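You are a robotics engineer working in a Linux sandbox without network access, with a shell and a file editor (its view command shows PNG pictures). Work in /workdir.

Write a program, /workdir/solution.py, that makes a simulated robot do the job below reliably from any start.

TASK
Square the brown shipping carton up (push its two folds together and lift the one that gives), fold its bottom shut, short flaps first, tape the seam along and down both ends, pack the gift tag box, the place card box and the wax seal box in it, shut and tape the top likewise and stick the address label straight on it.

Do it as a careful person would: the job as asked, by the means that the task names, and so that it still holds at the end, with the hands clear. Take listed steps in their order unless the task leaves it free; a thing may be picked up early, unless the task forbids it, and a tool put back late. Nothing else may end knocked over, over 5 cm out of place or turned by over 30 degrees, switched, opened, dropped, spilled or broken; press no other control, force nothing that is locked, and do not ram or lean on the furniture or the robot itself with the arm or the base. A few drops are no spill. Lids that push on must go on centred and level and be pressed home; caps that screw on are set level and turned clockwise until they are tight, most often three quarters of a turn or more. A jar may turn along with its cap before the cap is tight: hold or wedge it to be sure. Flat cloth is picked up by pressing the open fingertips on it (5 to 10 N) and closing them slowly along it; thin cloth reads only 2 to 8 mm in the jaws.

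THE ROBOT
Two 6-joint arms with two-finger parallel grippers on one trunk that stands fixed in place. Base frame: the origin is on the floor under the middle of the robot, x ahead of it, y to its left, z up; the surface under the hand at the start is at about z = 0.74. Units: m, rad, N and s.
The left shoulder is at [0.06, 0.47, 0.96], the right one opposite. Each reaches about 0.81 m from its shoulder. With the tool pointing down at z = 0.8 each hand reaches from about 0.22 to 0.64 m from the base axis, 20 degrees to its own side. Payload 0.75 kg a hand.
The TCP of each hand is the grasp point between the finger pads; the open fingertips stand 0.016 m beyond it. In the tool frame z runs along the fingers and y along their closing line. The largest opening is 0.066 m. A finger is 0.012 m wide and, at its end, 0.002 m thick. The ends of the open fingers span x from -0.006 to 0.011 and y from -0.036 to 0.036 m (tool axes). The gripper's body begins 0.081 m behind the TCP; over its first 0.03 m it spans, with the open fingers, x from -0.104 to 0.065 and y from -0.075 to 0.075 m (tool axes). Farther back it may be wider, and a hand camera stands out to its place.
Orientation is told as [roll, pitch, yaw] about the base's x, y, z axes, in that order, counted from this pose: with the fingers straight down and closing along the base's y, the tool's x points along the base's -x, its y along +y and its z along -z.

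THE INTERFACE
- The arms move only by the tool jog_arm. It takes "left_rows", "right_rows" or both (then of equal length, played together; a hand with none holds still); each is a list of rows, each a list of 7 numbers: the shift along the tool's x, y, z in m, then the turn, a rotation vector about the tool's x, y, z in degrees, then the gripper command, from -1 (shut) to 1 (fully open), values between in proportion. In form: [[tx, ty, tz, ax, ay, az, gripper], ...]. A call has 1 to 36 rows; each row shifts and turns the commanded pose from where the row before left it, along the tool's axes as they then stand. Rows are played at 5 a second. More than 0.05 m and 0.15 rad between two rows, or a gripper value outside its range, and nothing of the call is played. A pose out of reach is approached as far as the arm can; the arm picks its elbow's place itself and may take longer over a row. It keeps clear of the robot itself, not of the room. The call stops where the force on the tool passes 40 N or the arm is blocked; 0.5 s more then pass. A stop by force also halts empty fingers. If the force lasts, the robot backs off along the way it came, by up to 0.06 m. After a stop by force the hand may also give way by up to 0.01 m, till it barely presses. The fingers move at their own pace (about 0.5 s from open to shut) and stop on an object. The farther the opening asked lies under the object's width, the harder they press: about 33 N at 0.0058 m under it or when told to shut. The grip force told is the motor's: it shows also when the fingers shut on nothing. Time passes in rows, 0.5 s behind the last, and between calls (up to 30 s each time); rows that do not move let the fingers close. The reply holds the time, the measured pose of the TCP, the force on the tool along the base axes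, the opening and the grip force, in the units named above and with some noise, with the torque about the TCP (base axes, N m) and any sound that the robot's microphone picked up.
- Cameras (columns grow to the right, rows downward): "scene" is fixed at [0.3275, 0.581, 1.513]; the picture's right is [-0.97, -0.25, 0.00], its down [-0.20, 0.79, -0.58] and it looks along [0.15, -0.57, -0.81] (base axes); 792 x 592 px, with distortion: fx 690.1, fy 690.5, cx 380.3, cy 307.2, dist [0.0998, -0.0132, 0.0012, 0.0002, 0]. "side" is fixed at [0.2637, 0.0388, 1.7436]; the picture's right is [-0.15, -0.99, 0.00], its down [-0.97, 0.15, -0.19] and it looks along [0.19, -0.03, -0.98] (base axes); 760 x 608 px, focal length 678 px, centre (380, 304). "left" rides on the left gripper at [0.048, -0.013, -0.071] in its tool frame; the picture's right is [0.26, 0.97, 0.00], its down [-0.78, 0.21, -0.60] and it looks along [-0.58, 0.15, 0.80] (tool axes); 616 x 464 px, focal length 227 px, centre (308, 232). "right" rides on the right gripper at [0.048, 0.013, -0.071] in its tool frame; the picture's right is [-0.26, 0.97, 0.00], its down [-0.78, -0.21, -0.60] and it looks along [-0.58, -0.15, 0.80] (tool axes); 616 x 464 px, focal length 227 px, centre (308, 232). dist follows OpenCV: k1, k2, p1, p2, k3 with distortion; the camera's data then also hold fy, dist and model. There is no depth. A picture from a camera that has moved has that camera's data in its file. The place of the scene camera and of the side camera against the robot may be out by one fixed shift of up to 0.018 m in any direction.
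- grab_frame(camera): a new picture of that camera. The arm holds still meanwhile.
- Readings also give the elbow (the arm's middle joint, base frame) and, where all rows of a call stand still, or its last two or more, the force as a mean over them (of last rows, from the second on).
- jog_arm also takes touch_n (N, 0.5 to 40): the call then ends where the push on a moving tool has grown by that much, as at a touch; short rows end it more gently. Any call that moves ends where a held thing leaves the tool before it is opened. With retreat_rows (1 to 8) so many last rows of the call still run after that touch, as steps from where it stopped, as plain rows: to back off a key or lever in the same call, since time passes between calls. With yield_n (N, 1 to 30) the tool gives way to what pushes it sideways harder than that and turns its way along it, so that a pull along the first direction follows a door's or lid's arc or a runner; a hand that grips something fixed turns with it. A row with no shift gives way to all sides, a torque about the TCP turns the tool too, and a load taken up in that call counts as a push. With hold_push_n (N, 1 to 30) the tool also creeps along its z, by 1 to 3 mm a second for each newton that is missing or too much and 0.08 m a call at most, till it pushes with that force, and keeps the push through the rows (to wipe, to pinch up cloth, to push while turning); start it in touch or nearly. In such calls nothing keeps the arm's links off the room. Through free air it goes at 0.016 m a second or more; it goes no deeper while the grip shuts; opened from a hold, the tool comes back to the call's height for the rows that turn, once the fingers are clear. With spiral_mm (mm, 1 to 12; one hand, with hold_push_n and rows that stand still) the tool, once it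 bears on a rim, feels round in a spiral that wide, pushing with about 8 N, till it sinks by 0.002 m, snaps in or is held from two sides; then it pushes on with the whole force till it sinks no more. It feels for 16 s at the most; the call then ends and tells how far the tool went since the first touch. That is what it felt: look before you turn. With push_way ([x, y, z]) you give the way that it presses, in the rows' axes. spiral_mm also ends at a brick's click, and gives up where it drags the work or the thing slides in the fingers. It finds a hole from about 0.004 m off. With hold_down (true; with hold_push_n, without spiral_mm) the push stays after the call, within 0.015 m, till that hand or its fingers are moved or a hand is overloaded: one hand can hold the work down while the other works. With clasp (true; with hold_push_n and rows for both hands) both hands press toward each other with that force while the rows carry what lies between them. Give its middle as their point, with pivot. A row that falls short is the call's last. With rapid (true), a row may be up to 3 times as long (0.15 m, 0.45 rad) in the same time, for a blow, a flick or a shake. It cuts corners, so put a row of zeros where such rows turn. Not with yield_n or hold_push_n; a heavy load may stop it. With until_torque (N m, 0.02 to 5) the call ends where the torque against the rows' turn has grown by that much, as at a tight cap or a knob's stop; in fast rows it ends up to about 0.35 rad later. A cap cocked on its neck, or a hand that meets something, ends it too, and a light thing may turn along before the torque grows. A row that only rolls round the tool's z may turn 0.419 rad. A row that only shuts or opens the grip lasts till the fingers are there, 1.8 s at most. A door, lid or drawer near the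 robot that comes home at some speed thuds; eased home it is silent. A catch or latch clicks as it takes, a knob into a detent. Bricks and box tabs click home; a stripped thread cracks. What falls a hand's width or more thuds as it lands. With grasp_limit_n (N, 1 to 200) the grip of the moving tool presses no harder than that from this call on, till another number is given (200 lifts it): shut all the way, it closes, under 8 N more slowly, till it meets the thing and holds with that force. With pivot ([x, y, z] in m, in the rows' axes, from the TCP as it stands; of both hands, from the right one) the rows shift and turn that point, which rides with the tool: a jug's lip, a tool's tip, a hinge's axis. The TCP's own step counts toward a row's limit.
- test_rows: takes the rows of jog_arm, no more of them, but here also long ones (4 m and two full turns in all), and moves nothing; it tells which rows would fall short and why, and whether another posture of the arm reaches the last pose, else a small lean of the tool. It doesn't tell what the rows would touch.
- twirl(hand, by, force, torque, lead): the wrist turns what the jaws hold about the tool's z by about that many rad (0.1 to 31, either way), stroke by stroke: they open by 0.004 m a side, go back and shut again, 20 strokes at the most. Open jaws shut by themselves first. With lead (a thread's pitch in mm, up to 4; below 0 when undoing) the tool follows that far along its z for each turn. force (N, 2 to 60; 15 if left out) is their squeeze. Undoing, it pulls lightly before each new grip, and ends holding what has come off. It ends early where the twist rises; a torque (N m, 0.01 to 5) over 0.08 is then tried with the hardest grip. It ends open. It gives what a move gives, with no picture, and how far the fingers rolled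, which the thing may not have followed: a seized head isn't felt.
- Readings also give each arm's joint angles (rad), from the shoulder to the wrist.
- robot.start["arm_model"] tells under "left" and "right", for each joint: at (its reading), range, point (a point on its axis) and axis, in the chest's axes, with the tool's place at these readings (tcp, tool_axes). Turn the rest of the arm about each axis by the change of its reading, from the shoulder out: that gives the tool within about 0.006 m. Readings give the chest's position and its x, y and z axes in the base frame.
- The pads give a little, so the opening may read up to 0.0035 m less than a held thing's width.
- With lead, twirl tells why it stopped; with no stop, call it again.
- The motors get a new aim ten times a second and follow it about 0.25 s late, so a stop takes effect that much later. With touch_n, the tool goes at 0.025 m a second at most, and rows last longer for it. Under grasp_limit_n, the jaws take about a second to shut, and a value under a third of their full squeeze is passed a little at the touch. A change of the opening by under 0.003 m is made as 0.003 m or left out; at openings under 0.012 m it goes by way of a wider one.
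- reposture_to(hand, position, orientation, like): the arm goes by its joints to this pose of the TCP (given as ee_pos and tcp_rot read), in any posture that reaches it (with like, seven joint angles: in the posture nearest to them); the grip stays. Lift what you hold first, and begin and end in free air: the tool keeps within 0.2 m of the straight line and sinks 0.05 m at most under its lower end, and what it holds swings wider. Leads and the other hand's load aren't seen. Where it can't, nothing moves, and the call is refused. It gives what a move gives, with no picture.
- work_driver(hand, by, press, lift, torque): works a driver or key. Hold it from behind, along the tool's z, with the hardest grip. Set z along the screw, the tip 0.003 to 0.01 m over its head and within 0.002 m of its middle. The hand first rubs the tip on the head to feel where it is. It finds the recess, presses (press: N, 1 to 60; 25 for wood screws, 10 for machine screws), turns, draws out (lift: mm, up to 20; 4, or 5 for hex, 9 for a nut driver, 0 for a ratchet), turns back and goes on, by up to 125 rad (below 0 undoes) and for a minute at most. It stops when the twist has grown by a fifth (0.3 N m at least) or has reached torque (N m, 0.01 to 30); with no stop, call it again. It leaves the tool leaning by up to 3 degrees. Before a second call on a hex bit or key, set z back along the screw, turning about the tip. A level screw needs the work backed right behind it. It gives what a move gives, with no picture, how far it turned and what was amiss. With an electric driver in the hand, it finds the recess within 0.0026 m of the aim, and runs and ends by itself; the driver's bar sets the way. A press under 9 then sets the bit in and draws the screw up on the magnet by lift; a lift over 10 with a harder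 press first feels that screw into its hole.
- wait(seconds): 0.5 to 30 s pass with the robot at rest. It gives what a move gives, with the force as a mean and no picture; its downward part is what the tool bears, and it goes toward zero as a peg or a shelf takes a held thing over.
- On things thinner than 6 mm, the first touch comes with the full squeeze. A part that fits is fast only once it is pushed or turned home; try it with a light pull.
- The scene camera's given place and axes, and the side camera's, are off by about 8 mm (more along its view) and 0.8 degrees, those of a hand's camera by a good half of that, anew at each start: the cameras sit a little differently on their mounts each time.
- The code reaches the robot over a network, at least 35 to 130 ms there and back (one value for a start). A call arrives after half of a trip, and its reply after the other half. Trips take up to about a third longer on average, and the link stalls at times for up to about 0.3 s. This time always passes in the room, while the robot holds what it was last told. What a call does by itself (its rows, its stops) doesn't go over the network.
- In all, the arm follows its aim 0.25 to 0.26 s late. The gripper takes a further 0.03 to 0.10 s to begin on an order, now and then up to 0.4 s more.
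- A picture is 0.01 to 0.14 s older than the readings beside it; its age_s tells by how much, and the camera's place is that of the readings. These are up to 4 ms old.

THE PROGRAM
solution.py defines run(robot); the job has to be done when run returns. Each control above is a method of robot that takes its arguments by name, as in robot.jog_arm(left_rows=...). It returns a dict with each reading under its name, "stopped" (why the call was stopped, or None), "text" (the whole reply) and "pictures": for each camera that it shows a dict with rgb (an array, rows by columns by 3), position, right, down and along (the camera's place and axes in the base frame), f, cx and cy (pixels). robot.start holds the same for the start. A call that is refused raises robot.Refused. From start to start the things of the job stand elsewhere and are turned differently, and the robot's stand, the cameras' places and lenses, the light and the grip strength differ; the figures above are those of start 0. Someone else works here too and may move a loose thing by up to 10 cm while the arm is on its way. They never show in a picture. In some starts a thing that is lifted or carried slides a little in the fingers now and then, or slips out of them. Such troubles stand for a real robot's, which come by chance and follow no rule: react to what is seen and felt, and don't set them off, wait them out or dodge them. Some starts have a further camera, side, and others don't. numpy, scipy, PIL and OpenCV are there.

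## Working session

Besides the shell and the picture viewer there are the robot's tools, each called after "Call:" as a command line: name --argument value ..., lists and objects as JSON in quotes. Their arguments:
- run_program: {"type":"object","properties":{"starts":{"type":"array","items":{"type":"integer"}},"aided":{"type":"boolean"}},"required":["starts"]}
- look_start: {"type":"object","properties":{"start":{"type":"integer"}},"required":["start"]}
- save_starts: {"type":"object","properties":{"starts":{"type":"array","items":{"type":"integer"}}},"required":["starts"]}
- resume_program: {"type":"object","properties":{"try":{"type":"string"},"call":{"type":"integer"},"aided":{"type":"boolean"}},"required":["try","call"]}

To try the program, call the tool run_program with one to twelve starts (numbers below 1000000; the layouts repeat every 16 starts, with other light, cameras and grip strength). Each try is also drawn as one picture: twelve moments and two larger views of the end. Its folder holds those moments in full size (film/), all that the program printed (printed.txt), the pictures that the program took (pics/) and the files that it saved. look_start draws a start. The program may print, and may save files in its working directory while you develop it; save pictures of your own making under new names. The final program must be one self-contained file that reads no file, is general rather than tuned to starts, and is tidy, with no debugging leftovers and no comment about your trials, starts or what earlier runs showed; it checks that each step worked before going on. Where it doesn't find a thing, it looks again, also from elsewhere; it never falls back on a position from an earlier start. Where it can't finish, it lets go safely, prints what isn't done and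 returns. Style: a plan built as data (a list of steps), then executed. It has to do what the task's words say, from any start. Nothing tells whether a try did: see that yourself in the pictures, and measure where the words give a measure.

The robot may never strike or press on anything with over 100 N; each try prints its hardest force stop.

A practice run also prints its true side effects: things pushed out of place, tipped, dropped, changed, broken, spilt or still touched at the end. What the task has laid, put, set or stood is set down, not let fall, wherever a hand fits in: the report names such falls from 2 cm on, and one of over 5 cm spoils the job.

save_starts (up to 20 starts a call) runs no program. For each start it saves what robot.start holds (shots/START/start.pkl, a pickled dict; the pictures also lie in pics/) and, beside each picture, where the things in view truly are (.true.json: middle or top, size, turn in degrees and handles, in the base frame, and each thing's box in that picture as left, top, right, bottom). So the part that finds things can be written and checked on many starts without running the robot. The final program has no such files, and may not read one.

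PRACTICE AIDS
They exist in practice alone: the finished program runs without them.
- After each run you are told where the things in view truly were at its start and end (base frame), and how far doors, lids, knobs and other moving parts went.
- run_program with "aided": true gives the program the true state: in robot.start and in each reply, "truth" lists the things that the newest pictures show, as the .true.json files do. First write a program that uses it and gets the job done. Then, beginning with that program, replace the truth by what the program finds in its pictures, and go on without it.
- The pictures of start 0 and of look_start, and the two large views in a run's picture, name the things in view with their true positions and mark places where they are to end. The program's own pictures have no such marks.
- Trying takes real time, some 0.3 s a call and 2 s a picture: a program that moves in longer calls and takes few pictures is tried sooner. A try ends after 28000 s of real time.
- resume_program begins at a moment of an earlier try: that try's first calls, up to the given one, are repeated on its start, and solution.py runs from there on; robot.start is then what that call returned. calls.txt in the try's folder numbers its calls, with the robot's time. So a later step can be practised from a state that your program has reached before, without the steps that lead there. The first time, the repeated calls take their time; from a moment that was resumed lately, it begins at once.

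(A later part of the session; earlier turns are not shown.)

Call:
run_program --starts '[20,24,25,30,17,22,28,31]' --aided true

```text
start 20: the program ran to its end; ended at 458 s after 340 calls; force stops 0; side effects: none; picture: runs/081_start20/film.png
truly, at the start (base frame, m): brown shipping carton middle [0.412, 0.145, 0.742], turned -94.0 degrees; gift tag box middle [0.369, -0.226, 0.764], turned -39.0 degrees; brown shipping carton inside top [0.372, 0.148, 0.818], turned -94.0 degrees; place card box middle [0.475, -0.326, 0.763], turned -39.0 degrees; wax seal box middle [0.371, -0.338, 0.766], turned -39.0 degrees; address label middle [0.302, 0.427, 0.815], turned -94.0 degrees; brown shipping carton left bottom flap middle [0.334, 0.181, 0.748], turned to 0.0 degrees (shut 90.0, open 0.0); brown shipping carton left wall middle [0.414, 0.175, 0.748], turned to 2.0 degrees (shut 90.0, open 0.0); brown shipping carton front bottom flap middle [0.328, 0.151, 0.742], turned to 0.0 degrees (shut 90.0, open 0.0); brown shipping carton left top flap middle [0.494, 0.17, 0.748], turned to 0.0 degrees (shut 90.0, open 0.0); brown shipping carton front top flap middle [0.496, 0.14, 0.742], turned to 0.0 degrees (shut 90.0, open 0.0); label feeder middle [0.347, 0.424, 0.777], turned -94.0 degrees; brown shipping carton back bottom flap middle [0.318, 0.001, 0.751], turned to 0.0 degrees (shut 90.0, open 0.0); brown shipping carton back wall middle [0.402, -0.004, 0.751], turned to 178.0 degrees (shut 90.0, open 0.0); red tape gun middle [0.517, 0.451, 0.769], turned -86.0 degrees; brown shipping carton back top flap middle [0.486, -0.01, 0.751], turned to 0.0 degrees (shut 90.0, open 0.0)
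truly, at the end (base frame, m): brown shipping carton middle [0.432, -0.006, 0.787], turned -95.0 degrees; gift tag box middle [0.369, -0.226, 0.764], turned -39.0 degrees; brown shipping carton inside top [0.356, 0.001, 0.748], turned -95.0 degrees; place card box middle [0.475, -0.326, 0.763], turned -39.0 degrees; wax seal box middle [0.371, -0.338, 0.766], turned -39.0 degrees; address label middle [0.302, 0.427, 0.815], turned -94.0 degrees; brown shipping carton right top flap middle [0.346, -0.104, 0.867], turned to -0.0 degrees (shut 90.0, open 0.0); brown shipping carton right wall middle [0.346, -0.104, 0.787], turned to 91.3 degrees (shut 90.0, open 0.0); order board middle [0.408, -0.297, 0.744], turned -39.0 degrees; brown shipping carton right bottom flap middle [0.351, -0.066, 0.746], turned to 89.9 degrees (shut 90.0, open 0.0); brown shipping carton front top flap middle [0.433, -0.007, 0.871], turned to -0.3 degrees (shut 90.0, open 0.0); brown shipping carton back top flap middle [0.281, 0.011, 0.871], turned to 1.3 degrees (shut 90.0, open 0.0); brown shipping carton back wall middle [0.28, 0.011, 0.787], turned to 88.7 degrees (shut 90.0, open 0.0); brown shipping carton front bottom flap middle [0.394, -0.003, 0.742], turned to 90.2 degrees (shut 90.0, open 0.0); brown shipping carton back bottom flap middle [0.318, 0.008, 0.742], turned to 90.2 degrees (shut 90.0, open 0.0); brown shipping carton left top flap middle [0.366, 0.109, 0.867], turned to 0.0 degrees (shut 90.0, open 0.0)
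truly, parts that move: brown shipping carton left bottom flap turns from 90 (shut) to 0 (open) degrees: 0 at the start, 0 to 101.7 on the way, 89.9 at the end; brown shipping carton left wall turns from 90 (shut) to 0 (open) degrees: 2 at the start, 2 to 135 on the way, 91.3 at the end; brown shipping carton front bottom flap turns from 90 (shut) to 0 (open) degrees: 0 at the start, 0 to 90.3 on the way, 90.2 at the end; brown shipping carton left top flap turns from 90 (shut) to 0 (open) degrees: 0 at the start, 0 to 0 on the way, 0 at the end; brown shipping carton front top flap turns from 90 (shut) to 0 (open) degrees: 0 at the start, -0.7 to 2.3 on the way, -0.3 at the end; brown shipping carton back bottom flap turns from 90 (shut) to 0 (open) degrees: 0 at the start, -0.8 to 90.3 on the way, 90.2 at the end; brown shipping carton back wall turns from 90 (shut) to 0 (open) degrees: 178 at the start, 45 to 178 on the way, 88.7 at the end; brown shipping carton back top flap turns from 90 (shut) to 0 (open) degrees: 0 at the start, 0 to 1.3 on the way, 1.3 at the end

start 24: the program ran to its end; ended at 595 s after 453 calls; force stops 0; side effects: none; picture: runs/081_start24/film.png
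truly, at the start (base frame, m): brown shipping carton middle [0.422, -0.043, 0.742], turned -82.0 degrees; gift tag box middle [0.448, -0.432, 0.764], turned -111.0 degrees; brown shipping carton inside top [0.383, -0.049, 0.818], turned -82.0 degrees; place card box middle [0.387, -0.563, 0.763], turned -111.0 degrees; wax seal box middle [0.343, -0.469, 0.766], turned -111.0 degrees; address label middle [0.301, 0.236, 0.815], turned -111.0 degrees; brown shipping carton back bottom flap middle [0.36, -0.203, 0.751], turned to 0.0 degrees (shut 90.0, open 0.0); brown shipping carton back wall middle [0.443, -0.192, 0.751], turned to 178.0 degrees (shut 90.0, open 0.0); brown shipping carton left bottom flap middle [0.339, -0.024, 0.748], turned to 0.0 degrees (shut 90.0, open 0.0); brown shipping carton front bottom flap middle [0.339, -0.055, 0.742], turned to 0.0 degrees (shut 90.0, open 0.0); order board middle [0.393, -0.491, 0.744], turned -111.0 degrees; brown shipping carton left wall middle [0.418, -0.013, 0.748], turned to 2.0 degrees (shut 90.0, open 0.0); brown shipping carton back top flap middle [0.526, -0.18, 0.751], turned to 0.0 degrees (shut 90.0, open 0.0); label feeder middle [0.343, 0.22, 0.777], turned -111.0 degrees; brown shipping carton left top flap middle [0.497, -0.002, 0.748], turned to 0.0 degrees (shut 90.0, open 0.0); brown shipping carton front top flap middle [0.505, -0.032, 0.742], turned to 0.0 degrees (shut 90.0, open 0.0)
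truly, at the end (base frame, m): brown shipping carton middle [0.42, -0.062, 0.787], turned -55.0 degrees; gift tag box middle [0.414, -0.143, 0.763], turned 124.0 degrees; brown shipping carton inside top [0.357, -0.106, 0.748], turned -55.0 degrees; place card box middle [0.335, -0.045, 0.762], turned -55.0 degrees; wax seal box middle [0.386, -0.087, 0.761], turned -54.0 degrees; address label middle [0.301, 0.236, 0.815], turned -111.0 degrees; brown shipping carton back top flap middle [0.295, -0.15, 0.871], turned to 1.4 degrees (shut 90.0, open 0.0); brown shipping carton left top flap middle [0.314, -0.045, 0.851], turned to 55.9 degrees (shut 90.0, open 0.0); brown shipping carton right top flap middle [0.4, -0.167, 0.849], turned to 58.4 degrees (shut 90.0, open 0.0); brown shipping carton left wall middle [0.295, -0.019, 0.787], turned to 90.0 degrees (shut 90.0, open 0.0); brown shipping carton back wall middle [0.295, -0.151, 0.787], turned to 90.0 degrees (shut 90.0, open 0.0); brown shipping carton front top flap middle [0.42, -0.062, 0.871], turned to -0.1 degrees (shut 90.0, open 0.0); label feeder middle [0.343, 0.22, 0.777], turned -111.0 degrees; brown shipping carton right wall middle [0.419, -0.193, 0.787], turned to 90.0 degrees (shut 90.0, open 0.0); brown shipping carton left bottom flap middle [0.317, -0.05, 0.745], turned to 89.7 degrees (shut 90.0, open 0.0); brown shipping carton back bottom flap middle [0.326, -0.128, 0.742], turned to 90.0 degrees (shut 90.0, open 0.0)
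truly, parts that move: brown shipping carton back bottom flap turns from 90 (shut) to 0 (open) degrees: 0 at the start, 0 to 90 on the way, 90 at the end; brown shipping carton back wall turns from 90 (shut) to 0 (open) degrees: 178 at the start, 45 to 178 on the way, 90 at the end; brown shipping carton left bottom flap turns from 90 (shut) to 0 (open) degrees: 0 at the start, 0 to 102 on the way, 89.7 at the end; brown shipping carton front bottom flap turns from 90 (shut) to 0 (open) degrees: 0 at the start, -0.5 to 90 on the way, 90 at the end; brown shipping carton left wall turns from 90 (shut) to 0 (open) degrees: 2 at the start, 2 to 135 on the way, 90 at the end; brown shipping carton back top flap turns from 90 (shut) to 0 (open) degrees: 0 at the start, -0.4 to 1.9 on the way, 1.4 at the end; brown shipping carton left top flap turns from 90 (shut) to 0 (open) degrees: 0 at the start, 0 to 95.6 on the way, 55.9 at the end; brown shipping carton front top flap turns from 90 (shut) to 0 (open) degrees: 0 at the start, -0.4 to 3.1 on the way, -0.1 at the end

start 25: the program ran to its end; ended at 956 s after 699 calls; force stops 0; side effects: none; picture: runs/081_start25/film.png
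truly, at the start (base frame, m): brown shipping carton middle [0.39, 0.014, 0.742], turned -60.0 degrees; gift tag box middle [0.462, -0.337, 0.764], turned -104.0 degrees; brown shipping carton inside top [0.356, -0.006, 0.818], turned -60.0 degrees; place card box middle [0.417, -0.475, 0.763], turned -104.0 degrees; wax seal box middle [0.362, -0.386, 0.766], turned -104.0 degrees; address label middle [0.322, 0.249, 0.815], turned -100.0 degrees; brown shipping carton left wall middle [0.375, 0.04, 0.748], turned to 2.0 degrees (shut 90.0, open 0.0); brown shipping carton left bottom flap middle [0.306, -0.001, 0.748], turned to 0.0 degrees (shut 90.0, open 0.0); brown shipping carton front bottom flap middle [0.318, -0.029, 0.742], turned to 0.0 degrees (shut 90.0, open 0.0); brown shipping carton left top flap middle [0.444, 0.08, 0.748], turned to 0.0 degrees (shut 90.0, open 0.0); brown shipping carton front top flap middle [0.462, 0.056, 0.742], turned to 0.0 degrees (shut 90.0, open 0.0); order board middle [0.415, -0.402, 0.744], turned -104.0 degrees; brown shipping carton back wall middle [0.466, -0.115, 0.751], turned to 178.0 degrees (shut 90.0, open 0.0); brown shipping carton back bottom flap middle [0.394, -0.158, 0.751], turned to 0.0 degrees (shut 90.0, open 0.0); label feeder middle [0.366, 0.241, 0.777], turned -100.0 degrees; brown shipping carton back top flap middle [0.538, -0.073, 0.751], turned to 0.0 degrees (shut 90.0, open 0.0)
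truly, at the end (base frame, m): brown shipping carton middle [0.5, -0.005, 0.787], turned -85.0 degrees; address label middle [0.383, -0.022, 0.835], turned -175.0 degrees; label feeder middle [0.366, 0.241, 0.777], turned -100.0 degrees; order board middle [0.415, -0.402, 0.744], turned -104.0 degrees
truly, parts that move: brown shipping carton left wall turns from 90 (shut) to 0 (open) degrees: 2 at the start, 2 to 135 on the way, 89.9 at the end; brown shipping carton left bottom flap turns from 90 (shut) to 0 (open) degrees: 0 at the start, 0 to 101.8 on the way, 89.7 at the end; brown shipping carton front bottom flap turns from 90 (shut) to 0 (open) degrees: 0 at the start, -0.9 to 90.3 on the way, 90 at the end; brown shipping carton left top flap turns from 90 (shut) to 0 (open) degrees: 0 at the start, 0 to 100.7 on the way, 89.9 at the end; brown shipping carton front top flap turns from 90 (shut) to 0 (open) degrees: 0 at the start, -2.7 to 90.2 on the way, 90.1 at the end; brown shipping carton back wall turns from 90 (shut) to 0 (open) degrees: 178 at the start, 45 to 178 on the way, 90.1 at the end; brown shipping carton back bottom flap turns from 90 (shut) to 0 (open) degrees: 0 at the start, -7.5 to 90.3 on the way, 90 at the end; brown shipping carton back top flap turns from 90 (shut) to 0 (open) degrees: 0 at the start, -0.6 to 90.3 on the way, 90.2 at the end

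start 30: the program ran to its end; ended at 907 s after 638 calls; force stops 0; side effects: none; picture: runs/081_start30/film.png
truly, at the start (base frame, m): brown shipping carton middle [0.47, 0.046, 0.742], turned -95.0 degrees; gift tag box middle [0.42, -0.319, 0.764], turned -23.0 degrees; brown shipping carton inside top [0.431, 0.049, 0.818], turned -95.0 degrees; place card box middle [0.549, -0.385, 0.763], turned -23.0 degrees; wax seal box middle [0.453, -0.426, 0.766], turned -23.0 degrees; address label middle [0.362, 0.277, 0.815], turned -107.0 degrees; brown shipping carton left bottom flap middle [0.393, 0.083, 0.748], turned to 0.0 degrees (shut 90.0, open 0.0); brown shipping carton front bottom flap middle [0.387, 0.053, 0.742], turned to 0.0 degrees (shut 90.0, open 0.0); brown shipping carton left wall middle [0.473, 0.076, 0.748], turned to 2.0 degrees (shut 90.0, open 0.0); brown shipping carton back bottom flap middle [0.374, -0.096, 0.751], turned to 0.0 degrees (shut 90.0, open 0.0); label feeder middle [0.405, 0.264, 0.777], turned -107.0 degrees; brown shipping carton back wall middle [0.457, -0.103, 0.751], turned to 178.0 degrees (shut 90.0, open 0.0); brown shipping carton left top flap middle [0.553, 0.069, 0.748], turned to 0.0 degrees (shut 90.0, open 0.0); brown shipping carton front top flap middle [0.554, 0.039, 0.742], turned to 0.0 degrees (shut 90.0, open 0.0); brown shipping carton back top flap middle [0.541, -0.11, 0.751], turned to 0.0 degrees (shut 90.0, open 0.0); order board middle [0.477, -0.376, 0.744], turned -23.0 degrees
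truly, at the end (base frame, m): brown shipping carton middle [0.507, 0.052, 0.787], turned -72.0 degrees; address label middle [0.362, 0.277, 0.815], turned -107.0 degrees; brown shipping carton left top flap middle [0.41, 0.096, 0.829], turned to 89.7 degrees (shut 90.0, open 0.0); brown shipping carton left wall middle [0.4, 0.133, 0.787], turned to 92.4 degrees (shut 90.0, open 0.0); brown shipping carton back top flap middle [0.395, 0.022, 0.833], turned to 90.0 degrees (shut 90.0, open 0.0); brown shipping carton right top flap middle [0.456, -0.033, 0.829], turned to 89.7 degrees (shut 90.0, open 0.0); label feeder middle [0.405, 0.264, 0.777], turned -107.0 degrees; brown shipping carton back wall middle [0.359, 0.011, 0.787], turned to 87.6 degrees (shut 90.0, open 0.0); brown shipping carton right wall middle [0.466, -0.07, 0.787], turned to 92.4 degrees (shut 90.0, open 0.0); brown shipping carton front top flap middle [0.471, 0.04, 0.833], turned to 89.9 degrees (shut 90.0, open 0.0); order board middle [0.477, -0.376, 0.744], turned -23.0 degrees; red tape gun middle [0.582, 0.326, 0.769], turned -95.0 degrees
truly, parts that move: brown shipping carton left bottom flap turns from 90 (shut) to 0 (open) degrees: 0 at the start, 0 to 101.6 on the way, 89.7 at the end; brown shipping carton front bottom flap turns from 90 (shut) to 0 (open) degrees: 0 at the start, -0.3 to 90.3 on the way, 90 at the end; brown shipping carton left wall turns from 90 (shut) to 0 (open) degrees: 2 at the start, 2 to 135 on the way, 92.4 at the end; brown shipping carton back bottom flap turns from 90 (shut) to 0 (open) degrees: 0 at the start, -6.2 to 90.3 on the way, 90 at the end; brown shipping carton back wall turns from 90 (shut) to 0 (open) degrees: 178 at the start, 45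 to 178 on the way, 87.6 at the end; brown shipping carton left top flap turns from 90 (shut) to 0 (open) degrees: 0 at the start, 0 to 102.8 on the way, 89.7 at the end; brown shipping carton front top flap turns from 90 (shut) to 0 (open) degrees: 0 at the start, -2.6 to 90 on the way, 89.9 at the end; brown shipping carton back top flap turns from 90 (shut) to 0 (open) degrees: 0 at the start, -0.1 to 90.1 on the way, 90 at the end

start 17: the program ran to its end; ended at 377 s after 264 calls; force stops 0; side effects: none; picture: runs/081_start17/film.png
truly, at the start (base frame, m): brown shipping carton middle [0.543, 0.19, 0.742], turned -104.0 degrees; gift tag box middle [0.638, -0.346, 0.764], turned 154.0 degrees; brown shipping carton inside top [0.504, 0.2, 0.818], turned -104.0 degrees; place card box middle [0.513, -0.273, 0.763], turned 154.0 degrees; wax seal box middle [0.61, -0.237, 0.766], turned 154.0 degrees; address label middle [0.449, 0.466, 0.815], turned -76.0 degrees; brown shipping carton front bottom flap middle [0.461, 0.21, 0.742], turned to 0.0 degrees (shut 90.0, open 0.0); brown shipping carton left bottom flap middle [0.472, 0.239, 0.748], turned to 0.0 degrees (shut 90.0, open 0.0); brown shipping carton back bottom flap middle [0.425, 0.065, 0.751], turned to 0.0 degrees (shut 90.0, open 0.0); brown shipping carton right bottom flap middle [0.421, 0.035, 0.744], turned to -0.0 degrees (shut 90.0, open 0.0); brown shipping carton left wall middle [0.55, 0.219, 0.748], turned to 2.0 degrees (shut 90.0, open 0.0); brown shipping carton back wall middle [0.506, 0.044, 0.751], turned to 178.0 degrees (shut 90.0, open 0.0); brown shipping carton left top flap middle [0.627, 0.2, 0.748], turned to 0.0 degrees (shut 90.0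, open 0.0); brown shipping carton front top flap middle [0.624, 0.17, 0.742], turned to 0.0 degrees (shut 90.0, open 0.0); brown shipping carton back top flap middle [0.588, 0.024, 0.751], turned to 0.0 degrees (shut 90.0, open 0.0); label feeder middle [0.492, 0.478, 0.777], turned -76.0 degrees
truly, at the end (base frame, m): brown shipping carton middle [0.399, 0.047, 0.861], turned -74.0 degrees; gift tag box middle [0.638, -0.346, 0.764], turned 154.0 degrees; brown shipping carton inside top [0.473, 0.068, 0.901], turned -74.0 degrees; place card box middle [0.513, -0.273, 0.763], turned 154.0 degrees; wax seal box middle [0.61, -0.237, 0.766], turned 154.0 degrees; address label middle [0.449, 0.466, 0.815], turned -76.0 degrees; label feeder middle [0.492, 0.478, 0.777], turned -76.0 degrees; brown shipping carton left wall middle [0.444, 0.171, 0.861], turned to 90.0 degrees (shut 90.0, open 0.0); brown shipping carton left bottom flap middle [0.455, 0.134, 0.903], turned to 89.9 degrees (shut 90.0, open 0.0); red tape gun middle [0.684, 0.486, 0.769], turned -101.0 degrees; brown shipping carton left top flap middle [0.444, 0.171, 0.782], turned to 0.0 degrees (shut 90.0, open 0.0); brown shipping carton back bottom flap middle [0.51, 0.079, 0.907], turned to 90.2 degrees (shut 90.0, open 0.0); brown shipping carton front bottom flap middle [0.436, 0.057, 0.907], turned to 90.2 degrees (shut 90.0, open 0.0); brown shipping carton back wall middle [0.547, 0.089, 0.861], turned to 90.0 degrees (shut 90.0, open 0.0)
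truly, parts that move: brown shipping carton front bottom flap turns from 90 (shut) to 0 (open) degrees: 0 at the start, -0.1 to 90.3 on the way, 90.2 at the end; brown shipping carton left bottom flap turns from 90 (shut) to 0 (open) degrees: 0 at the start, 0 to 105 on the way, 89.9 at the end; brown shipping carton back bottom flap turns from 90 (shut) to 0 (open) degrees: 0 at the start, -0.9 to 90.3 on the way, 90.2 at the end; brown shipping carton right bottom flap turns from 90 (shut) to 0 (open) degrees: -0 at the start, -0.1 to 99.4 on the way, 89.9 at the end; brown shipping carton left wall turns from 90 (shut) to 0 (open) degrees: 2 at the start, 2 to 135 on the way, 90 at the end; brown shipping carton back wall turns from 90 (shut) to 0 (open) degrees: 178 at the start, 45 to 178 on the way, 90 at the end; brown shipping carton left top flap turns from 90 (shut) to 0 (open) degrees: 0 at the start, 0 to 0 on the way, 0 at the end; brown shipping carton front top flap turns from 90 (shut) to 0 (open) degrees: 0 at the start, 0 to 2.5 on the way, 0.9 at the end

start 22: the program ran to its end; ended at 464 s after 338 calls; force stops 0; side effects: order gun is still touched; picture: runs/081_start22/film.png
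truly, at the start (base frame, m): brown shipping carton middle [0.437, 0.01, 0.742], turned -95.0 degrees; gift tag box middle [0.516, -0.454, 0.764], turned -141.0 degrees; brown shipping carton inside top [0.398, 0.014, 0.818], turned -95.0 degrees; place card box middle [0.397, -0.537, 0.763], turned -141.0 degrees; wax seal box middle [0.406, -0.433, 0.766], turned -141.0 degrees; address label middle [0.307, 0.278, 0.815], turned -118.0 degrees; brown shipping carton left bottom flap middle [0.36, 0.047, 0.748], turned to 0.0 degrees (shut 90.0, open 0.0); brown shipping carton front bottom flap middle [0.354, 0.017, 0.742], turned to 0.0 degrees (shut 90.0, open 0.0); brown shipping carton left wall middle [0.44, 0.04, 0.748], turned to 2.0 degrees (shut 90.0, open 0.0); brown shipping carton back bottom flap middle [0.341, -0.132, 0.751], turned to 0.0 degrees (shut 90.0, open 0.0); brown shipping carton back wall middle [0.425, -0.139, 0.751], turned to 178.0 degrees (shut 90.0, open 0.0); brown shipping carton left top flap middle [0.52, 0.033, 0.748], turned to 0.0 degrees (shut 90.0, open 0.0); brown shipping carton front top flap middle [0.521, 0.003, 0.742], turned to 0.0 degrees (shut 90.0, open 0.0); brown shipping carton back top flap middle [0.508, -0.146, 0.751], turned to 0.0 degrees (shut 90.0, open 0.0); label feeder middle [0.347, 0.257, 0.777], turned -118.0 degrees; red tape gun middle [0.519, 0.294, 0.769], turned -88.0 degrees
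truly, at the end (base frame, m): brown shipping carton middle [0.299, 0.005, 0.861], turned -57.0 degrees; gift tag box middle [0.516, -0.454, 0.764], turned -141.0 degrees; brown shipping carton inside top [0.363, 0.047, 0.901], turned -57.0 degrees; place card box middle [0.397, -0.537, 0.763], turned -141.0 degrees; wax seal box middle [0.406, -0.433, 0.766], turned -141.0 degrees; address label middle [0.308, 0.277, 0.815], turned -117.0 degrees; red tape gun middle [0.323, 0.272, 1.204], turned -73.0 degrees; brown shipping carton front bottom flap middle [0.32, 0.019, 0.935], turned to 43.0 degrees (shut 90.0, open 0.0); brown shipping carton back bottom flap middle [0.406, 0.075, 0.935], turned to 42.7 degrees (shut 90.0, open 0.0); brown shipping carton left bottom flap middle [0.326, 0.105, 0.906], turned to 86.2 degrees (shut 90.0, open 0.0); brown shipping carton right bottom flap middle [0.4, -0.011, 0.906], turned to 86.3 degrees (shut 90.0, open 0.0); brown shipping carton left wall middle [0.305, 0.137, 0.861], turned to 89.9 degrees (shut 90.0, open 0.0); brown shipping carton back wall middle [0.428, 0.089, 0.861], turned to 90.1 degrees (shut 90.0, open 0.0); brown shipping carton right wall middle [0.421, -0.042, 0.861], turned to 89.9 degrees (shut 90.0, open 0.0); brown shipping carton left top flap middle [0.305, 0.137, 0.782], turned to 0.0 degrees (shut 90.0, open 0.0); brown shipping carton back top flap middle [0.427, 0.089, 0.778], turned to 1.0 degrees (shut 90.0, open 0.0)
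truly, parts that move: brown shipping carton left bottom flap turns from 90 (shut) to 0 (open) degrees: 0 at the start, 0 to 102.3 on the way, 86.2 at the end; brown shipping carton front bottom flap turns from 90 (shut) to 0 (open) degrees: 0 at the start, 0 to 77.1 on the way, 43 at the end; brown shipping carton left wall turns from 90 (shut) to 0 (open) degrees: 2 at the start, 2 to 135 on the way, 89.9 at the end; brown shipping carton back bottom flap turns from 90 (shut) to 0 (open) degrees: 0 at the start, -0.9 to 76.3 on the way, 42.7 at the end; brown shipping carton back wall turns from 90 (shut) to 0 (open) degrees: 178 at the start, 45 to 178 on the way, 90.1 at the end; brown shipping carton left top flap turns from 90 (shut) to 0 (open) degrees: 0 at the start, 0 to 0 on the way, 0 at the end; brown shipping carton front top flap turns from 90 (shut) to 0 (open) degrees: 0 at the start, -0.1 to 1.9 on the way, 0.6 at the end; brown shipping carton back top flap turns from 90 (shut) to 0 (open) degrees: 0 at the start, -0.4 to 1.5 on the way, 1 at the end

start 28: the program ran to its end; ended at 914 s after 630 calls; force stops 0; side effects: none; picture: runs/081_start28/film.png
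truly, at the start (base frame, m): brown shipping carton middle [0.423, 0.123, 0.742], turned -83.0 degrees; gift tag box middle [0.469, -0.354, 0.764], turned -155.0 degrees; brown shipping carton inside top [0.384, 0.118, 0.818], turned -83.0 degrees; place card box middle [0.333, -0.407, 0.763], turned -155.0 degrees; wax seal box middle [0.367, -0.308, 0.766], turned -155.0 degrees; address label middle [0.3, 0.39, 0.815], turned -108.0 degrees; brown shipping carton left wall middle [0.419, 0.153, 0.748], turned to 2.0 degrees (shut 90.0, open 0.0); brown shipping carton left bottom flap middle [0.34, 0.144, 0.748], turned to 0.0 degrees (shut 90.0, open 0.0); brown shipping carton front bottom flap middle [0.34, 0.113, 0.742], turned to 0.0 degrees (shut 90.0, open 0.0); brown shipping carton left top flap middle [0.499, 0.163, 0.748], turned to 0.0 degrees (shut 90.0, open 0.0); brown shipping carton front top flap middle [0.506, 0.133, 0.742], turned to 0.0 degrees (shut 90.0, open 0.0); brown shipping carton back bottom flap middle [0.357, -0.036, 0.751], turned to 0.0 degrees (shut 90.0, open 0.0); brown shipping carton back wall middle [0.441, -0.026, 0.751], turned to 178.0 degrees (shut 90.0, open 0.0); label feeder middle [0.343, 0.376, 0.777], turned -108.0 degrees; brown shipping carton back top flap middle [0.524, -0.016, 0.751], turned to 0.0 degrees (shut 90.0, open 0.0); red tape gun middle [0.519, 0.416, 0.769], turned -86.0 degrees
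truly, at the end (base frame, m): brown shipping carton middle [0.487, 0.139, 0.787], turned -67.0 degrees; address label middle [0.3, 0.39, 0.815], turned -108.0 degrees; brown shipping carton left top flap middle [0.389, 0.171, 0.829], turned to 89.9 degrees (shut 90.0, open 0.0); brown shipping carton left wall middle [0.374, 0.206, 0.787], turned to 90.0 degrees (shut 90.0, open 0.0); label feeder middle [0.343, 0.376, 0.777], turned -108.0 degrees; brown shipping carton back top flap middle [0.381, 0.093, 0.833], turned to 90.2 degrees (shut 90.0, open 0.0); brown shipping carton right top flap middle [0.444, 0.045, 0.829], turned to 89.9 degrees (shut 90.0, open 0.0); brown shipping carton back wall middle [0.346, 0.078, 0.787], turned to 90.0 degrees (shut 90.0, open 0.0); brown shipping carton front top flap middle [0.452, 0.124, 0.833], turned to 90.2 degrees (shut 90.0, open 0.0); brown shipping carton right wall middle [0.459, 0.01, 0.787], turned to 90.0 degrees (shut 90.0, open 0.0); order board middle [0.388, -0.359, 0.744], turned -155.0 degrees; red tape gun middle [0.516, 0.405, 0.769], turned -95.0 degrees
truly, parts that move: brown shipping carton left wall turns from 90 (shut) to 0 (open) degrees: 2 at the start, 2 to 135 on the way, 90 at the end; brown shipping carton left bottom flap turns from 90 (shut) to 0 (open) degrees: 0 at the start, 0 to 101.9 on the way, 89.7 at the end; brown shipping carton front bottom flap turns from 90 (shut) to 0 (open) degrees: 0 at the start, 0 to 90.3 on the way, 90 at the end; brown shipping carton left top flap turns from 90 (shut) to 0 (open) degrees: 0 at the start, 0 to 99.8 on the way, 89.9 at the end; brown shipping carton front top flap turns from 90 (shut) to 0 (open) degrees: 0 at the start, -2.9 to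 90.3 on the way, 90.2 at the end; brown shipping carton back bottom flap turns from 90 (shut) to 0 (open) degrees: 0 at the start, -0.9 to 90.3 on the way, 90 at the end; brown shipping carton back wall turns from 90 (shut) to 0 (open) degrees: 178 at the start, 45 to 178 on the way, 90 at the end; brown shipping carton back top flap turns from 90 (shut) to 0 (open) degrees: 0 at the start, 0 to 90.3 on the way, 90.2 at the end

start 31: the program ran to its end; ended at 955 s after 655 calls; force stops 0; side effects: none; picture: runs/081_start31/film.png
truly, at the start (base frame, m): brown shipping carton middle [0.482, 0.034, 0.742], turned -87.0 degrees; gift tag box middle [0.605, -0.354, 0.764], turned -165.0 degrees; brown shipping carton inside top [0.443, 0.032, 0.818], turned -87.0 degrees; place card box middle [0.462, -0.381, 0.763], turned -165.0 degrees; wax seal box middle [0.513, -0.29, 0.766], turned -165.0 degrees; address label middle [0.383, 0.266, 0.815], turned -103.0 degrees; brown shipping carton back bottom flap middle [0.406, -0.12, 0.751], turned to 0.0 degrees (shut 90.0, open 0.0); brown shipping carton back wall middle [0.49, -0.116, 0.751], turned to 178.0 degrees (shut 90.0, open 0.0); order board middle [0.525, -0.344, 0.744], turned -165.0 degrees; brown shipping carton back top flap middle [0.574, -0.112, 0.751], turned to 0.0 degrees (shut 90.0, open 0.0); brown shipping carton left bottom flap middle [0.401, 0.06, 0.748], turned to 0.0 degrees (shut 90.0, open 0.0); brown shipping carton front bottom flap middle [0.399, 0.029, 0.742], turned to 0.0 degrees (shut 90.0, open 0.0); brown shipping carton left wall middle [0.481, 0.064, 0.748], turned to 2.0 degrees (shut 90.0, open 0.0); label feeder middle [0.427, 0.256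, 0.777], turned -103.0 degrees; brown shipping carton front top flap middle [0.566, 0.038, 0.742], turned to 0.0 degrees (shut 90.0, open 0.0); brown shipping carton left top flap middle [0.561, 0.068, 0.748], turned to 0.0 degrees (shut 90.0, open 0.0)
truly, at the end (base frame, m): brown shipping carton middle [0.489, 0.083, 0.787], turned -68.0 degrees; address label middle [0.383, 0.266, 0.815], turned -103.0 degrees; brown shipping carton left top flap middle [0.389, 0.119, 0.829], turned to 89.9 degrees (shut 90.0, open 0.0); brown shipping carton left wall middle [0.376, 0.155, 0.787], turned to 92.1 degrees (shut 90.0, open 0.0); brown shipping carton back top flap middle [0.38, 0.044, 0.833], turned to 90.2 degrees (shut 90.0, open 0.0); brown shipping carton right top flap middle [0.444, -0.007, 0.829], turned to 89.9 degrees (shut 90.0, open 0.0); label feeder middle [0.427, 0.256, 0.777], turned -103.0 degrees; brown shipping carton back wall middle [0.344, 0.03, 0.787], turned to 87.9 degrees (shut 90.0, open 0.0); brown shipping carton front top flap middle [0.453, 0.068, 0.833], turned to 90.2 degrees (shut 90.0, open 0.0); brown shipping carton right wall middle [0.457, -0.043, 0.787], turned to 92.1 degrees (shut 90.0, open 0.0)
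truly, parts that move: brown shipping carton back bottom flap turns from 90 (shut) to 0 (open) degrees: 0 at the start, -5.8 to 90.3 on the way, 90 at the end; brown shipping carton back wall turns from 90 (shut) to 0 (open) degrees: 178 at the start, 45 to 178 on the way, 87.9 at the end; brown shipping carton back top flap turns from 90 (shut) to 0 (open) degrees: 0 at the start, 0 to 90.3 on the way, 90.2 at the end; brown shipping carton left bottom flap turns from 90 (shut) to 0 (open) degrees: 0 at the start, 0 to 101.4 on the way, 89.7 at the end; brown shipping carton front bottom flap turns from 90 (shut) to 0 (open) degrees: 0 at the start, -0.7 to 90.3 on the way, 90 at the end; brown shipping carton left wall turns from 90 (shut) to 0 (open) degrees: 2 at the start, 2 to 135 on the way, 92.1 at the end; brown shipping carton front top flap turns from 90 (shut) to 0 (open) degrees: 0 at the start, -2.8 to 90.3 on the way, 90.2 at the end; brown shipping carton left top flap turns from 90 (shut) to 0 (open) degrees: 0 at the start, 0 to 102.7 on the way, 89.9 at the end
```

```bash
cd /workdir; cat ev; for d in $(ls -d runs/* | tail -8); do echo "## $d"; grep -h "TROUBLE\|STOP\|tape_shares\|--- end\|Error\|askew" $d/out.txt | cut -c1-170 | uniq -f1; done
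```

```text
#!/bin/bash
# ev run: the events of all starts of a run
cd /workdir; for d in runs/$(printf %03d $1)_*; do echo "## $d"; grep -E "TROUBLE|STOP|heard|shares|reach|Error|^--- end|check_hold .* 0.02[0-9]*$" $d/out.txt | sed "s/  *>> \['heard: / /; s/'\]//" | cut -c1-${W:-170} | awk '/^\[[0-9]+\] (rip|snap|thud)/{printf "%s ",$0;n=1;next}{if(n)print "";n=0;print}'; done
## runs/081_start17
[187]   gun_legs askew 1.5
[192]   gun_legs askew 1.6
[204]   gun_legs askew 1.7
[244]   tape_shares [1. 0. 1.] tails [60, 40]
[244] TROUBLE the tape does not run along the seam and down both ends @tape_seam:1981
[254] TROUBLE the work is out of reach @begin:1126<approach:1134<take:1599<tape_seam:1973
## runs/081_start20
[190]   gun_legs askew 0.8
[195]   gun_legs askew 0.7
[247]   tape_shares [1.   0.98 1.  ] tails [60, 60]
[294] TROUBLE the gift tag box is not where it was @approach:1141<take:1599<pack:1669
## runs/081_start22
[173]   gun_legs askew 0.7
[186] TROUBLE the carton is not where it was @approach:1141<run_tape:1933<tape_seam:1974
[249]   gun_legs askew 0.7
[262] TROUBLE the carton is not where it was @approach:1141<run_tape:1933<tape_seam:1974
[325]   gun_legs askew 1.0
[338] TROUBLE the carton is not where it was @approach:1141<run_tape:1933<tape_seam:1974
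## runs/081_start24
[169]   gun_legs askew 0.8
[174]   gun_legs askew 0.9
[182] TROUBLE the carton is not where it was @approach:1141<run_tape:1933<tape_seam:1974
[187]   gun_legs askew 1.6
[192]   gun_legs askew 1.5
[204]   gun_legs askew 1.4
[245]   tape_shares [1.   0.94 1.  ] tails [60, 60]
[405] TROUBLE the short flaps have not stayed folded @fold_short_flaps:1770
## runs/081_start25
[74] TROUBLE the carton is still flat @lift_fold:1458
[273]   gun_legs askew 0.9
[278]   gun_legs askew 0.8
[290]   gun_legs askew 0.9
[331]   tape_shares [1.   0.99 1.  ] tails [60, 60]
[571] STOP stopped in row 5 (left hand): the held thing left the tool; the commanded pose is now the measured one
[571] TROUBLE a move was cut short: stopped in row 5 (left hand): the held thing left the tool; the commanded pose is now the measured one @play:526<glide:538<move:552<ta
[594]   gun_legs askew 1.5
[655]   tape_shares [1.   0.99 1.  ] tails [80, 80]
--- end [call 698 t=952.4]
## runs/081_start28
[168]   gun_legs askew 0.8
[173]   gun_legs askew 0.9
[225]   tape_shares [1.   0.98 1.  ] tails [60, 60]
[419]   gun_legs askew 0.6
[476]   tape_shares [1. 0. 1.] tails [-1, 80]
[476] TROUBLE the tape does not run along the seam and down both ends @tape_seam:1981
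[497]   gun_legs askew 0.7
[502]   gun_legs askew 0.6
[553]   tape_shares [1. 0. 1.] tails [-1, 80]
[553] TROUBLE the tape does not run along the seam and down both ends @tape_seam:1981
[574]   gun_legs askew 1.1
[579]   gun_legs askew 1.0
[630]   tape_shares [1. 0. 1.] tails [-1, 80]
[630] TROUBLE the tape does not run along the seam and down both ends @tape_seam:1981
## runs/081_start30
[175]   gun_legs askew 0.6
[180]   gun_legs askew 0.8
[231]   tape_shares [0.99 0.99 0.99] tails [60, 40]
[425]   gun_legs askew 1.4
[481]   tape_shares [0.99 0.   1.  ] tails [-1, 80]
[481] TROUBLE the tape does not run along the seam and down both ends @tape_seam:1981
[502]   gun_legs askew 1.3
[507]   gun_legs askew 1.4
[559]   tape_shares [1. 0. 1.] tails [-1, 80]
[559] TROUBLE the tape does not run along the seam and down both ends @tape_seam:1981
[580]   gun_legs askew 1.2
[585]   gun_legs askew 1.4
[597]   gun_legs askew 1.3
[638]   tape_shares [0.99 0.   1.  ] tails [-1, 80]
[638] TROUBLE the tape does not run along the seam and down both ends @tape_seam:1981
## runs/081_start31
[190]   gun_legs askew 0.7
[248]   tape_shares [0.9  0.98 1.  ] tails [60, 60]
[442]   gun_legs askew 1.0
[500]   tape_shares [1. 0. 1.] tails [-1, 80]
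[500] TROUBLE the tape does not run along the seam and down both ends @tape_seam:1981
[521]   gun_legs askew 0.9
[578]   tape_shares [1. 0. 1.] tails [-1, 80]
[578] TROUBLE the tape does not run along the seam and down both ends @tape_seam:1981
[599]   gun_legs askew 0.7
[655]   tape_shares [1. 0. 1.] tails [-1, 80]
[655] TROUBLE the tape does not run along the seam and down both ends @tape_seam:1981
```

```bash
cd /workdir && for s in 20 24 17; do echo "## $s"; tail -22 runs/081_start$s/out.txt | cut -c1-170; done; echo; grep -n "\[1[5-9][0-9]\]" runs/081_start22/out.txt | cut -c1-170
```

```text
## 20
[247]   tape_shares [1.   0.98 1.  ] tails [60, 60]
--- 8 tip the carton over [call 247 t=356.6]
[247]   best_site [0.533 0.108] -90 gain 107.3
[257]   spot upturned [0.394  0.0669] [-76.3  91.2  89.7  90.   90.   89.9] s=0.80 d=[-0. -0.]
[269]   spot tipped [0.5374 0.1111] [-91.2  88.6   1.8  -1.9   0.    1.1] s=0.79 d=[4. 3.]
--- 9 stand it upright [call 269 t=388.8]
[269]   best_site [0.365 0.01 ] -95 gain 369.7
[276]   spot tipped [0.5374 0.1109] [-91.2  88.6   1.9  -1.6  -1.4   1.1] s=0.76 d=[-0. -0.]
[286]   spot upright [0.3668 0.0102] [-95.2  88.6   1.7  -0.6   0.3   1.5] s=0.80 d=[2. 0.]
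--- 10 pack the gift tag box [call 286 t=418.2]
[293]   spot gift tag box [ 0.3774 -0.2179  0.7623] 140.7 s=0.39 d=[-2.  1.]
[294] TROUBLE the gift tag box is not where it was @approach:1141<take:1599<pack:1669
[299]   spot upright [0.3667 0.0101] [-95.2  88.6   1.9  -0.8   0.1   1.4] s=0.80 d=[-0. -0.]
[304]   spot gift tag box [ 0.3806 -0.2187  0.7608] 140.4 s=0.48 d=[1. 0.]
[309]   spot gift tag box [ 0.3795 -0.2184  0.7652] 140.7 s=0.58 d=[-0.  0.]
[316]   spot gift tag box [ 0.3775 -0.218   0.7623] 140.6 s=0.38 d=[-2.  0.]
[317] TROUBLE the gift tag box is not where it was @approach:1141<take:1599<pack:1669
[322]   spot upright [0.3669 0.01  ] [-95.2  88.5   1.8  -0.7   0.1   1.3] s=0.79 d=[ 0. -0.]
[327]   spot gift tag box [ 0.38   -0.2187  0.7624] 140.6 s=0.48 d=[ 1. -0.]
[332]   spot gift tag box [ 0.38   -0.2182  0.7631] 140.6 s=0.57 d=[0. 0.]
[339]   spot gift tag box [ 0.3777 -0.2178  0.7621] 140.6 s=0.39 d=[-2.  0.]
[340] TROUBLE the gift tag box is not where it was @approach:1141<take:1599<pack:1669
## 24
[330]   spot place card box [ 0.3852 -0.5611  0.7596] 69.1 s=0.84 d=[-1.  3.]
[338]   check_hold [ 0.0008 -0.0198  0.0233] [  0.1  -2.8 179.9] gap 0.0559
[345]   spot upright [ 0.3592 -0.1005] [-54.5  87.8  -0.5   0.5  -0.8   0.9] s=0.71 d=[ 2. -0.]
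[351]   seen_inside True
--- 12 pack the wax seal box [call 352 t=484.3]
[357]   spot wax seal box [ 0.3415 -0.4694  0.7624] 68.2 s=0.83 d=[-1.  0.]
[364]   spot wax seal box [ 0.3425 -0.466   0.763 ] 69.3 s=0.88 d=[1. 3.]
[372]   check_hold [0.0006 0.0045 0.0172] [ -0.    0.1 179.9] gap 0.044
[379]   spot upright [ 0.3591 -0.1022] [-55.1  88.2  -0.7   0.7   0.4   0.4] s=0.74 d=[-0. -2.]
[385]   seen_inside True
--- 13 fold the top's short flaps [call 386 t=515.9]
[395]   spot upright [ 0.3585 -0.1014] [-55.4  89.8   2.2   0.2   0.8   1.1] s=0.71 d=[-1.  1.]
[405]   spot upright [ 0.3581 -0.101 ] [-55.3  90.    3.7   1.    0.8   8.3] s=0.79 d=[-0.  0.]
[405] TROUBLE the short flaps have not stayed folded @fold_short_flaps:1770
[410]   spot upright [ 0.3581 -0.101 ] [-55.3  89.9   3.8   1.    0.8   9.7] s=0.79 d=[-0.  0.]
[419]   spot upright [ 0.3583 -0.1012] [-55.4  90.    2.1   1.2   0.8   9.4] s=0.77 d=[ 0. -0.]
[429]   spot upright [ 0.359  -0.1023] [-55.3  90.    3.9   1.    0.9   8.3] s=0.78 d=[ 1. -1.]
[429] TROUBLE the short flaps have not stayed folded @fold_short_flaps:1770
[434]   spot upright [ 0.3589 -0.1024] [-55.3  90.    4.1   1.1   0.8  10.1] s=0.78 d=[-0. -0.]
[443]   spot upright [ 0.3592 -0.1025] [-55.5  90.    2.3   1.2   0.9  10.7] s=0.75 d=[ 0. -0.]
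[453]   spot upright [ 0.3599 -0.1041] [-54.5  90.    2.5   1.5   0.8   7.9] s=0.78 d=[ 1. -2.]
[453] TROUBLE the short flaps have not stayed folded @fold_short_flaps:1770
## 17
--- 7 tape the bottom [call 176 t=254.6]
[176]   best_site [0.473 0.108] -65 gain 0.7
[183]   spot tape gun [0.6868 0.4502 0.769 ] -90.4 s=0.65 d=[ 0. -0.]
[187]   gun_legs askew 1.5
[192]   check_hold [-0.0797 -0.0243 -0.0028] [-0.2  3.5 -0.4] gap 0.0217
[192]   gun_legs askew 1.6
[199]   spot upturned [0.4712 0.0644] [-74.7  89.7  44.2  87.9  42.8  87.8] s=0.85 d=[-0. -0.]
[204]   gun_legs askew 1.7
[208]   >> ['heard: rip, rip, rip, rip']
[211]   >> ['heard: rip, rip, rip, rip']
[221]   >> ['heard: rip']
[223]   >> ['heard: snap']
[230]   check_hold [-0.0797 -0.0243 -0.0028] [-0.2  3.5 -0.4] gap 0.0223
[244]   spot upturned [0.4706 0.0738] [-74.1  89.8  90.   90.   90.   90. ] s=0.75 d=[-1. 10.]
[244]   tape_shares [1. 0. 1.] tails [60, 40]
[244] TROUBLE the tape does not run along the seam and down both ends @tape_seam:1981
[249]   spot upturned [0.4706 0.0737] [-74.1  89.8  90.   90.   89.8  90. ] s=0.76 d=[-0. -0.]
[254]   spot tape gun [0.6838 0.4551 0.7696] -101.2 s=0.79 d=[1. 7.]
[254] TROUBLE the work is out of reach @begin:1126<approach:1134<take:1599<tape_seam:1973
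[259]   spot upturned [0.4707 0.0738] [-74.1  89.8  89.9  90.   89.9  90. ] s=0.75 d=[0. 0.]
[264]   spot tape gun [0.6838 0.4552 0.7696] -101.2 s=0.78 d=[-0.  0.]
[264] TROUBLE the work is out of reach @begin:1126<approach:1134<take:1599<tape_seam:1973

29:[153]   best_site [0.382 0.054] -74 gain 0.0
30:[162]   spot upturned [0.3832 0.0524] [-74.8  90.   42.4  87.9  42.5  87.7] s=0.77 d=[ 2. -1.]
32:[162]   best_site [0.383 0.052] -75 gain 0.0
33:[169]   spot tape gun [0.5292 0.2565 0.7684] -88.0 s=0.60 d=[ 0. -1.]
34:[173]   gun_legs askew 0.7
35:[178]   check_hold [-0.0797 -0.0276 -0.0009] [0. 0. 0.] gap 0.0218
36:[178]   gun_legs askew 0.7
37:[185]   spot upturned [0.3596 0.0525] [-51.4  90.   44.   87.8  42.4  87.7] s=0.83 d=[-24.   0.]
38:[186] TROUBLE the carton is not where it was @approach:1141<run_tape:1933<tape_seam:1974
39:[191]   spot upturned [0.3587 0.0526] [-51.6  89.9  43.3  87.6  42.6  87.7] s=0.72 d=[-1.  0.]
40:[191]   best_site [0.395 0.052] -75 gain 11.2
41:[195]   check_hold [-0.08   -0.0276  0.0026] [0.3 1.1 0.1] gap 0.0218
```

```bash
cd /workdir && cat > ct.py <<'E'
# ct.py run start a b : calls at which the carton (or any thing) moved
import pickle,sys,numpy as np
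r,s,a,b=map(int,sys.argv[1:5]); last={}
for e in pickle.load(open(f'runs/{r:03d}_start{s}/log.pkl','rb')):
    for t in e['rep'].get('truth',[]):
        n=t['name']
        if 'now' in t or n=='brown shipping carton' or n=='red tape gun': continue
        p=np.r_[t.get('top') or t['centre'],t['yaw']/400]
        if n in last and a<=e['n']<=b and np.abs(p-last[n][0]).max()>0.0035: print(f"[{last[n][1]}-{e['n']}] {e['name']} {e['hands']} t={e['rep']['t']} {n[-13:]} {last[n][0][:3]} {last[n][0][3]*400:.0f} -> {p[:3]} {t['yaw']}")
        last[n]=(p,e['n'])
E
python3 ct.py 81 22 160 338; echo; python3 ct.py 81 24 160 190; cat lg.py; python3 lg.py 81 22 177 182 | cut -c1-200
```

```text
[172-173] jog_arm ['left'] t=243.0 carton inside [0.384 0.055 0.901] -75 -> [0.374 0.057 0.901] -71.0
[173-174] jog_arm ['left'] t=247.0 carton inside [0.374 0.057 0.901] -71 -> [0.315 0.038 0.901] -48.0
[179-180] jog_arm ['right'] t=254.2 carton inside [0.315 0.038 0.901] -48 -> [0.363 0.054 0.901] -50.0
[223-224] jog_arm ['left', 'right'] t=318.0 carton inside [0.36  0.055 0.901] -51 -> [0.383 0.052 0.902] -74.0
[248-249] jog_arm ['left'] t=346.2 carton inside [0.383 0.052 0.901] -74 -> [0.378 0.052 0.901] -71.0
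[249-250] jog_arm ['left'] t=351.0 carton inside [0.378 0.052 0.901] -71 -> [0.335 0.034 0.901] -50.0

[168-169] jog_arm ['left'] t=246.7 carton inside [0.38  0.03  0.901] -78 -> [0.363 0.023 0.901] -71.0
# lg.py run start first last: per-call state from the log
import sys,glob; from lib import *
d=glob.glob(f'/workdir/runs/{int(sys.argv[1]):03d}_start{sys.argv[2]}')[0]; L=pickle.load(open(d+'/log.pkl','rb'))
for e in L:
    if int(sys.argv[3])<=e['n']<=int(sys.argv[4]) and e['name']!='grab_frame':
        r=e['rep']; out=[]
        for h in (sys.argv[5:] or e['hands'] or SIDE):
            a=e['arms'][h]; q=inverse(h,read_pose(r,h),np.delete(r[h+'_joint angles'],2))[0]; P=forward(h,q+a['err'][:6])+a['err'][6:9]; G=forward(h,a['aim']+a['err'][:6])+a['err'][6:9]
            out.append(f"{h[0]} {np.round(P(TIP),3)} e{np.round((P(TIP)-G(TIP))*1e3).astype(int)} r{np.round(deg(rotvec(P.R@G.R.T))).astype(int)} q{qs(q)} F{np.round(r[h+'_wrist_force']).astype(int)} g{r[h+'_finger_gap']*1e3:.1f}")
        print(e['n'],e['name'][:4],r['t'],' | '.join(out),r.get('heard',''))
179 jog_ 253.2 r [0.361 0.062 1.012] e[1 0 2] r[1 0 0] q[ 79  32  78 -79  58 -77] F[ -3 -10   1] g0.0 
180 jog_ 254.2 r [0.421 0.075 0.99 ] e[ 3 -3  3] r[0 0 0] q[ 73  39  70 -80  52 -80] F[ -5 -13   1] g0.0 
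181 jog_ 255.0 r [0.419 0.079 0.99 ] e[0 1 2] r[0 0 0] q[ 73  39  69 -79  52 -81] F[ -4 -16   4] g0.0 Traceback (most recent call last):
  File "/workdir/ct.py", line 9, in <module>
    if n in last and a<=e['n']<=b and np.abs(p-last[n][0]).max()>0.0035: print(f"[{last[n][1]}-{e['n']}] {e['name']} {e['hands']} t={e['rep']['t']} {n[-13:]} {last[n][0][:3]} {last[n][0][3]*400:.0f} -> {p[:3]} {t['yaw']}")
                                                                                                                                     ~~~~~~~~^^^^^
KeyError: 't'
```

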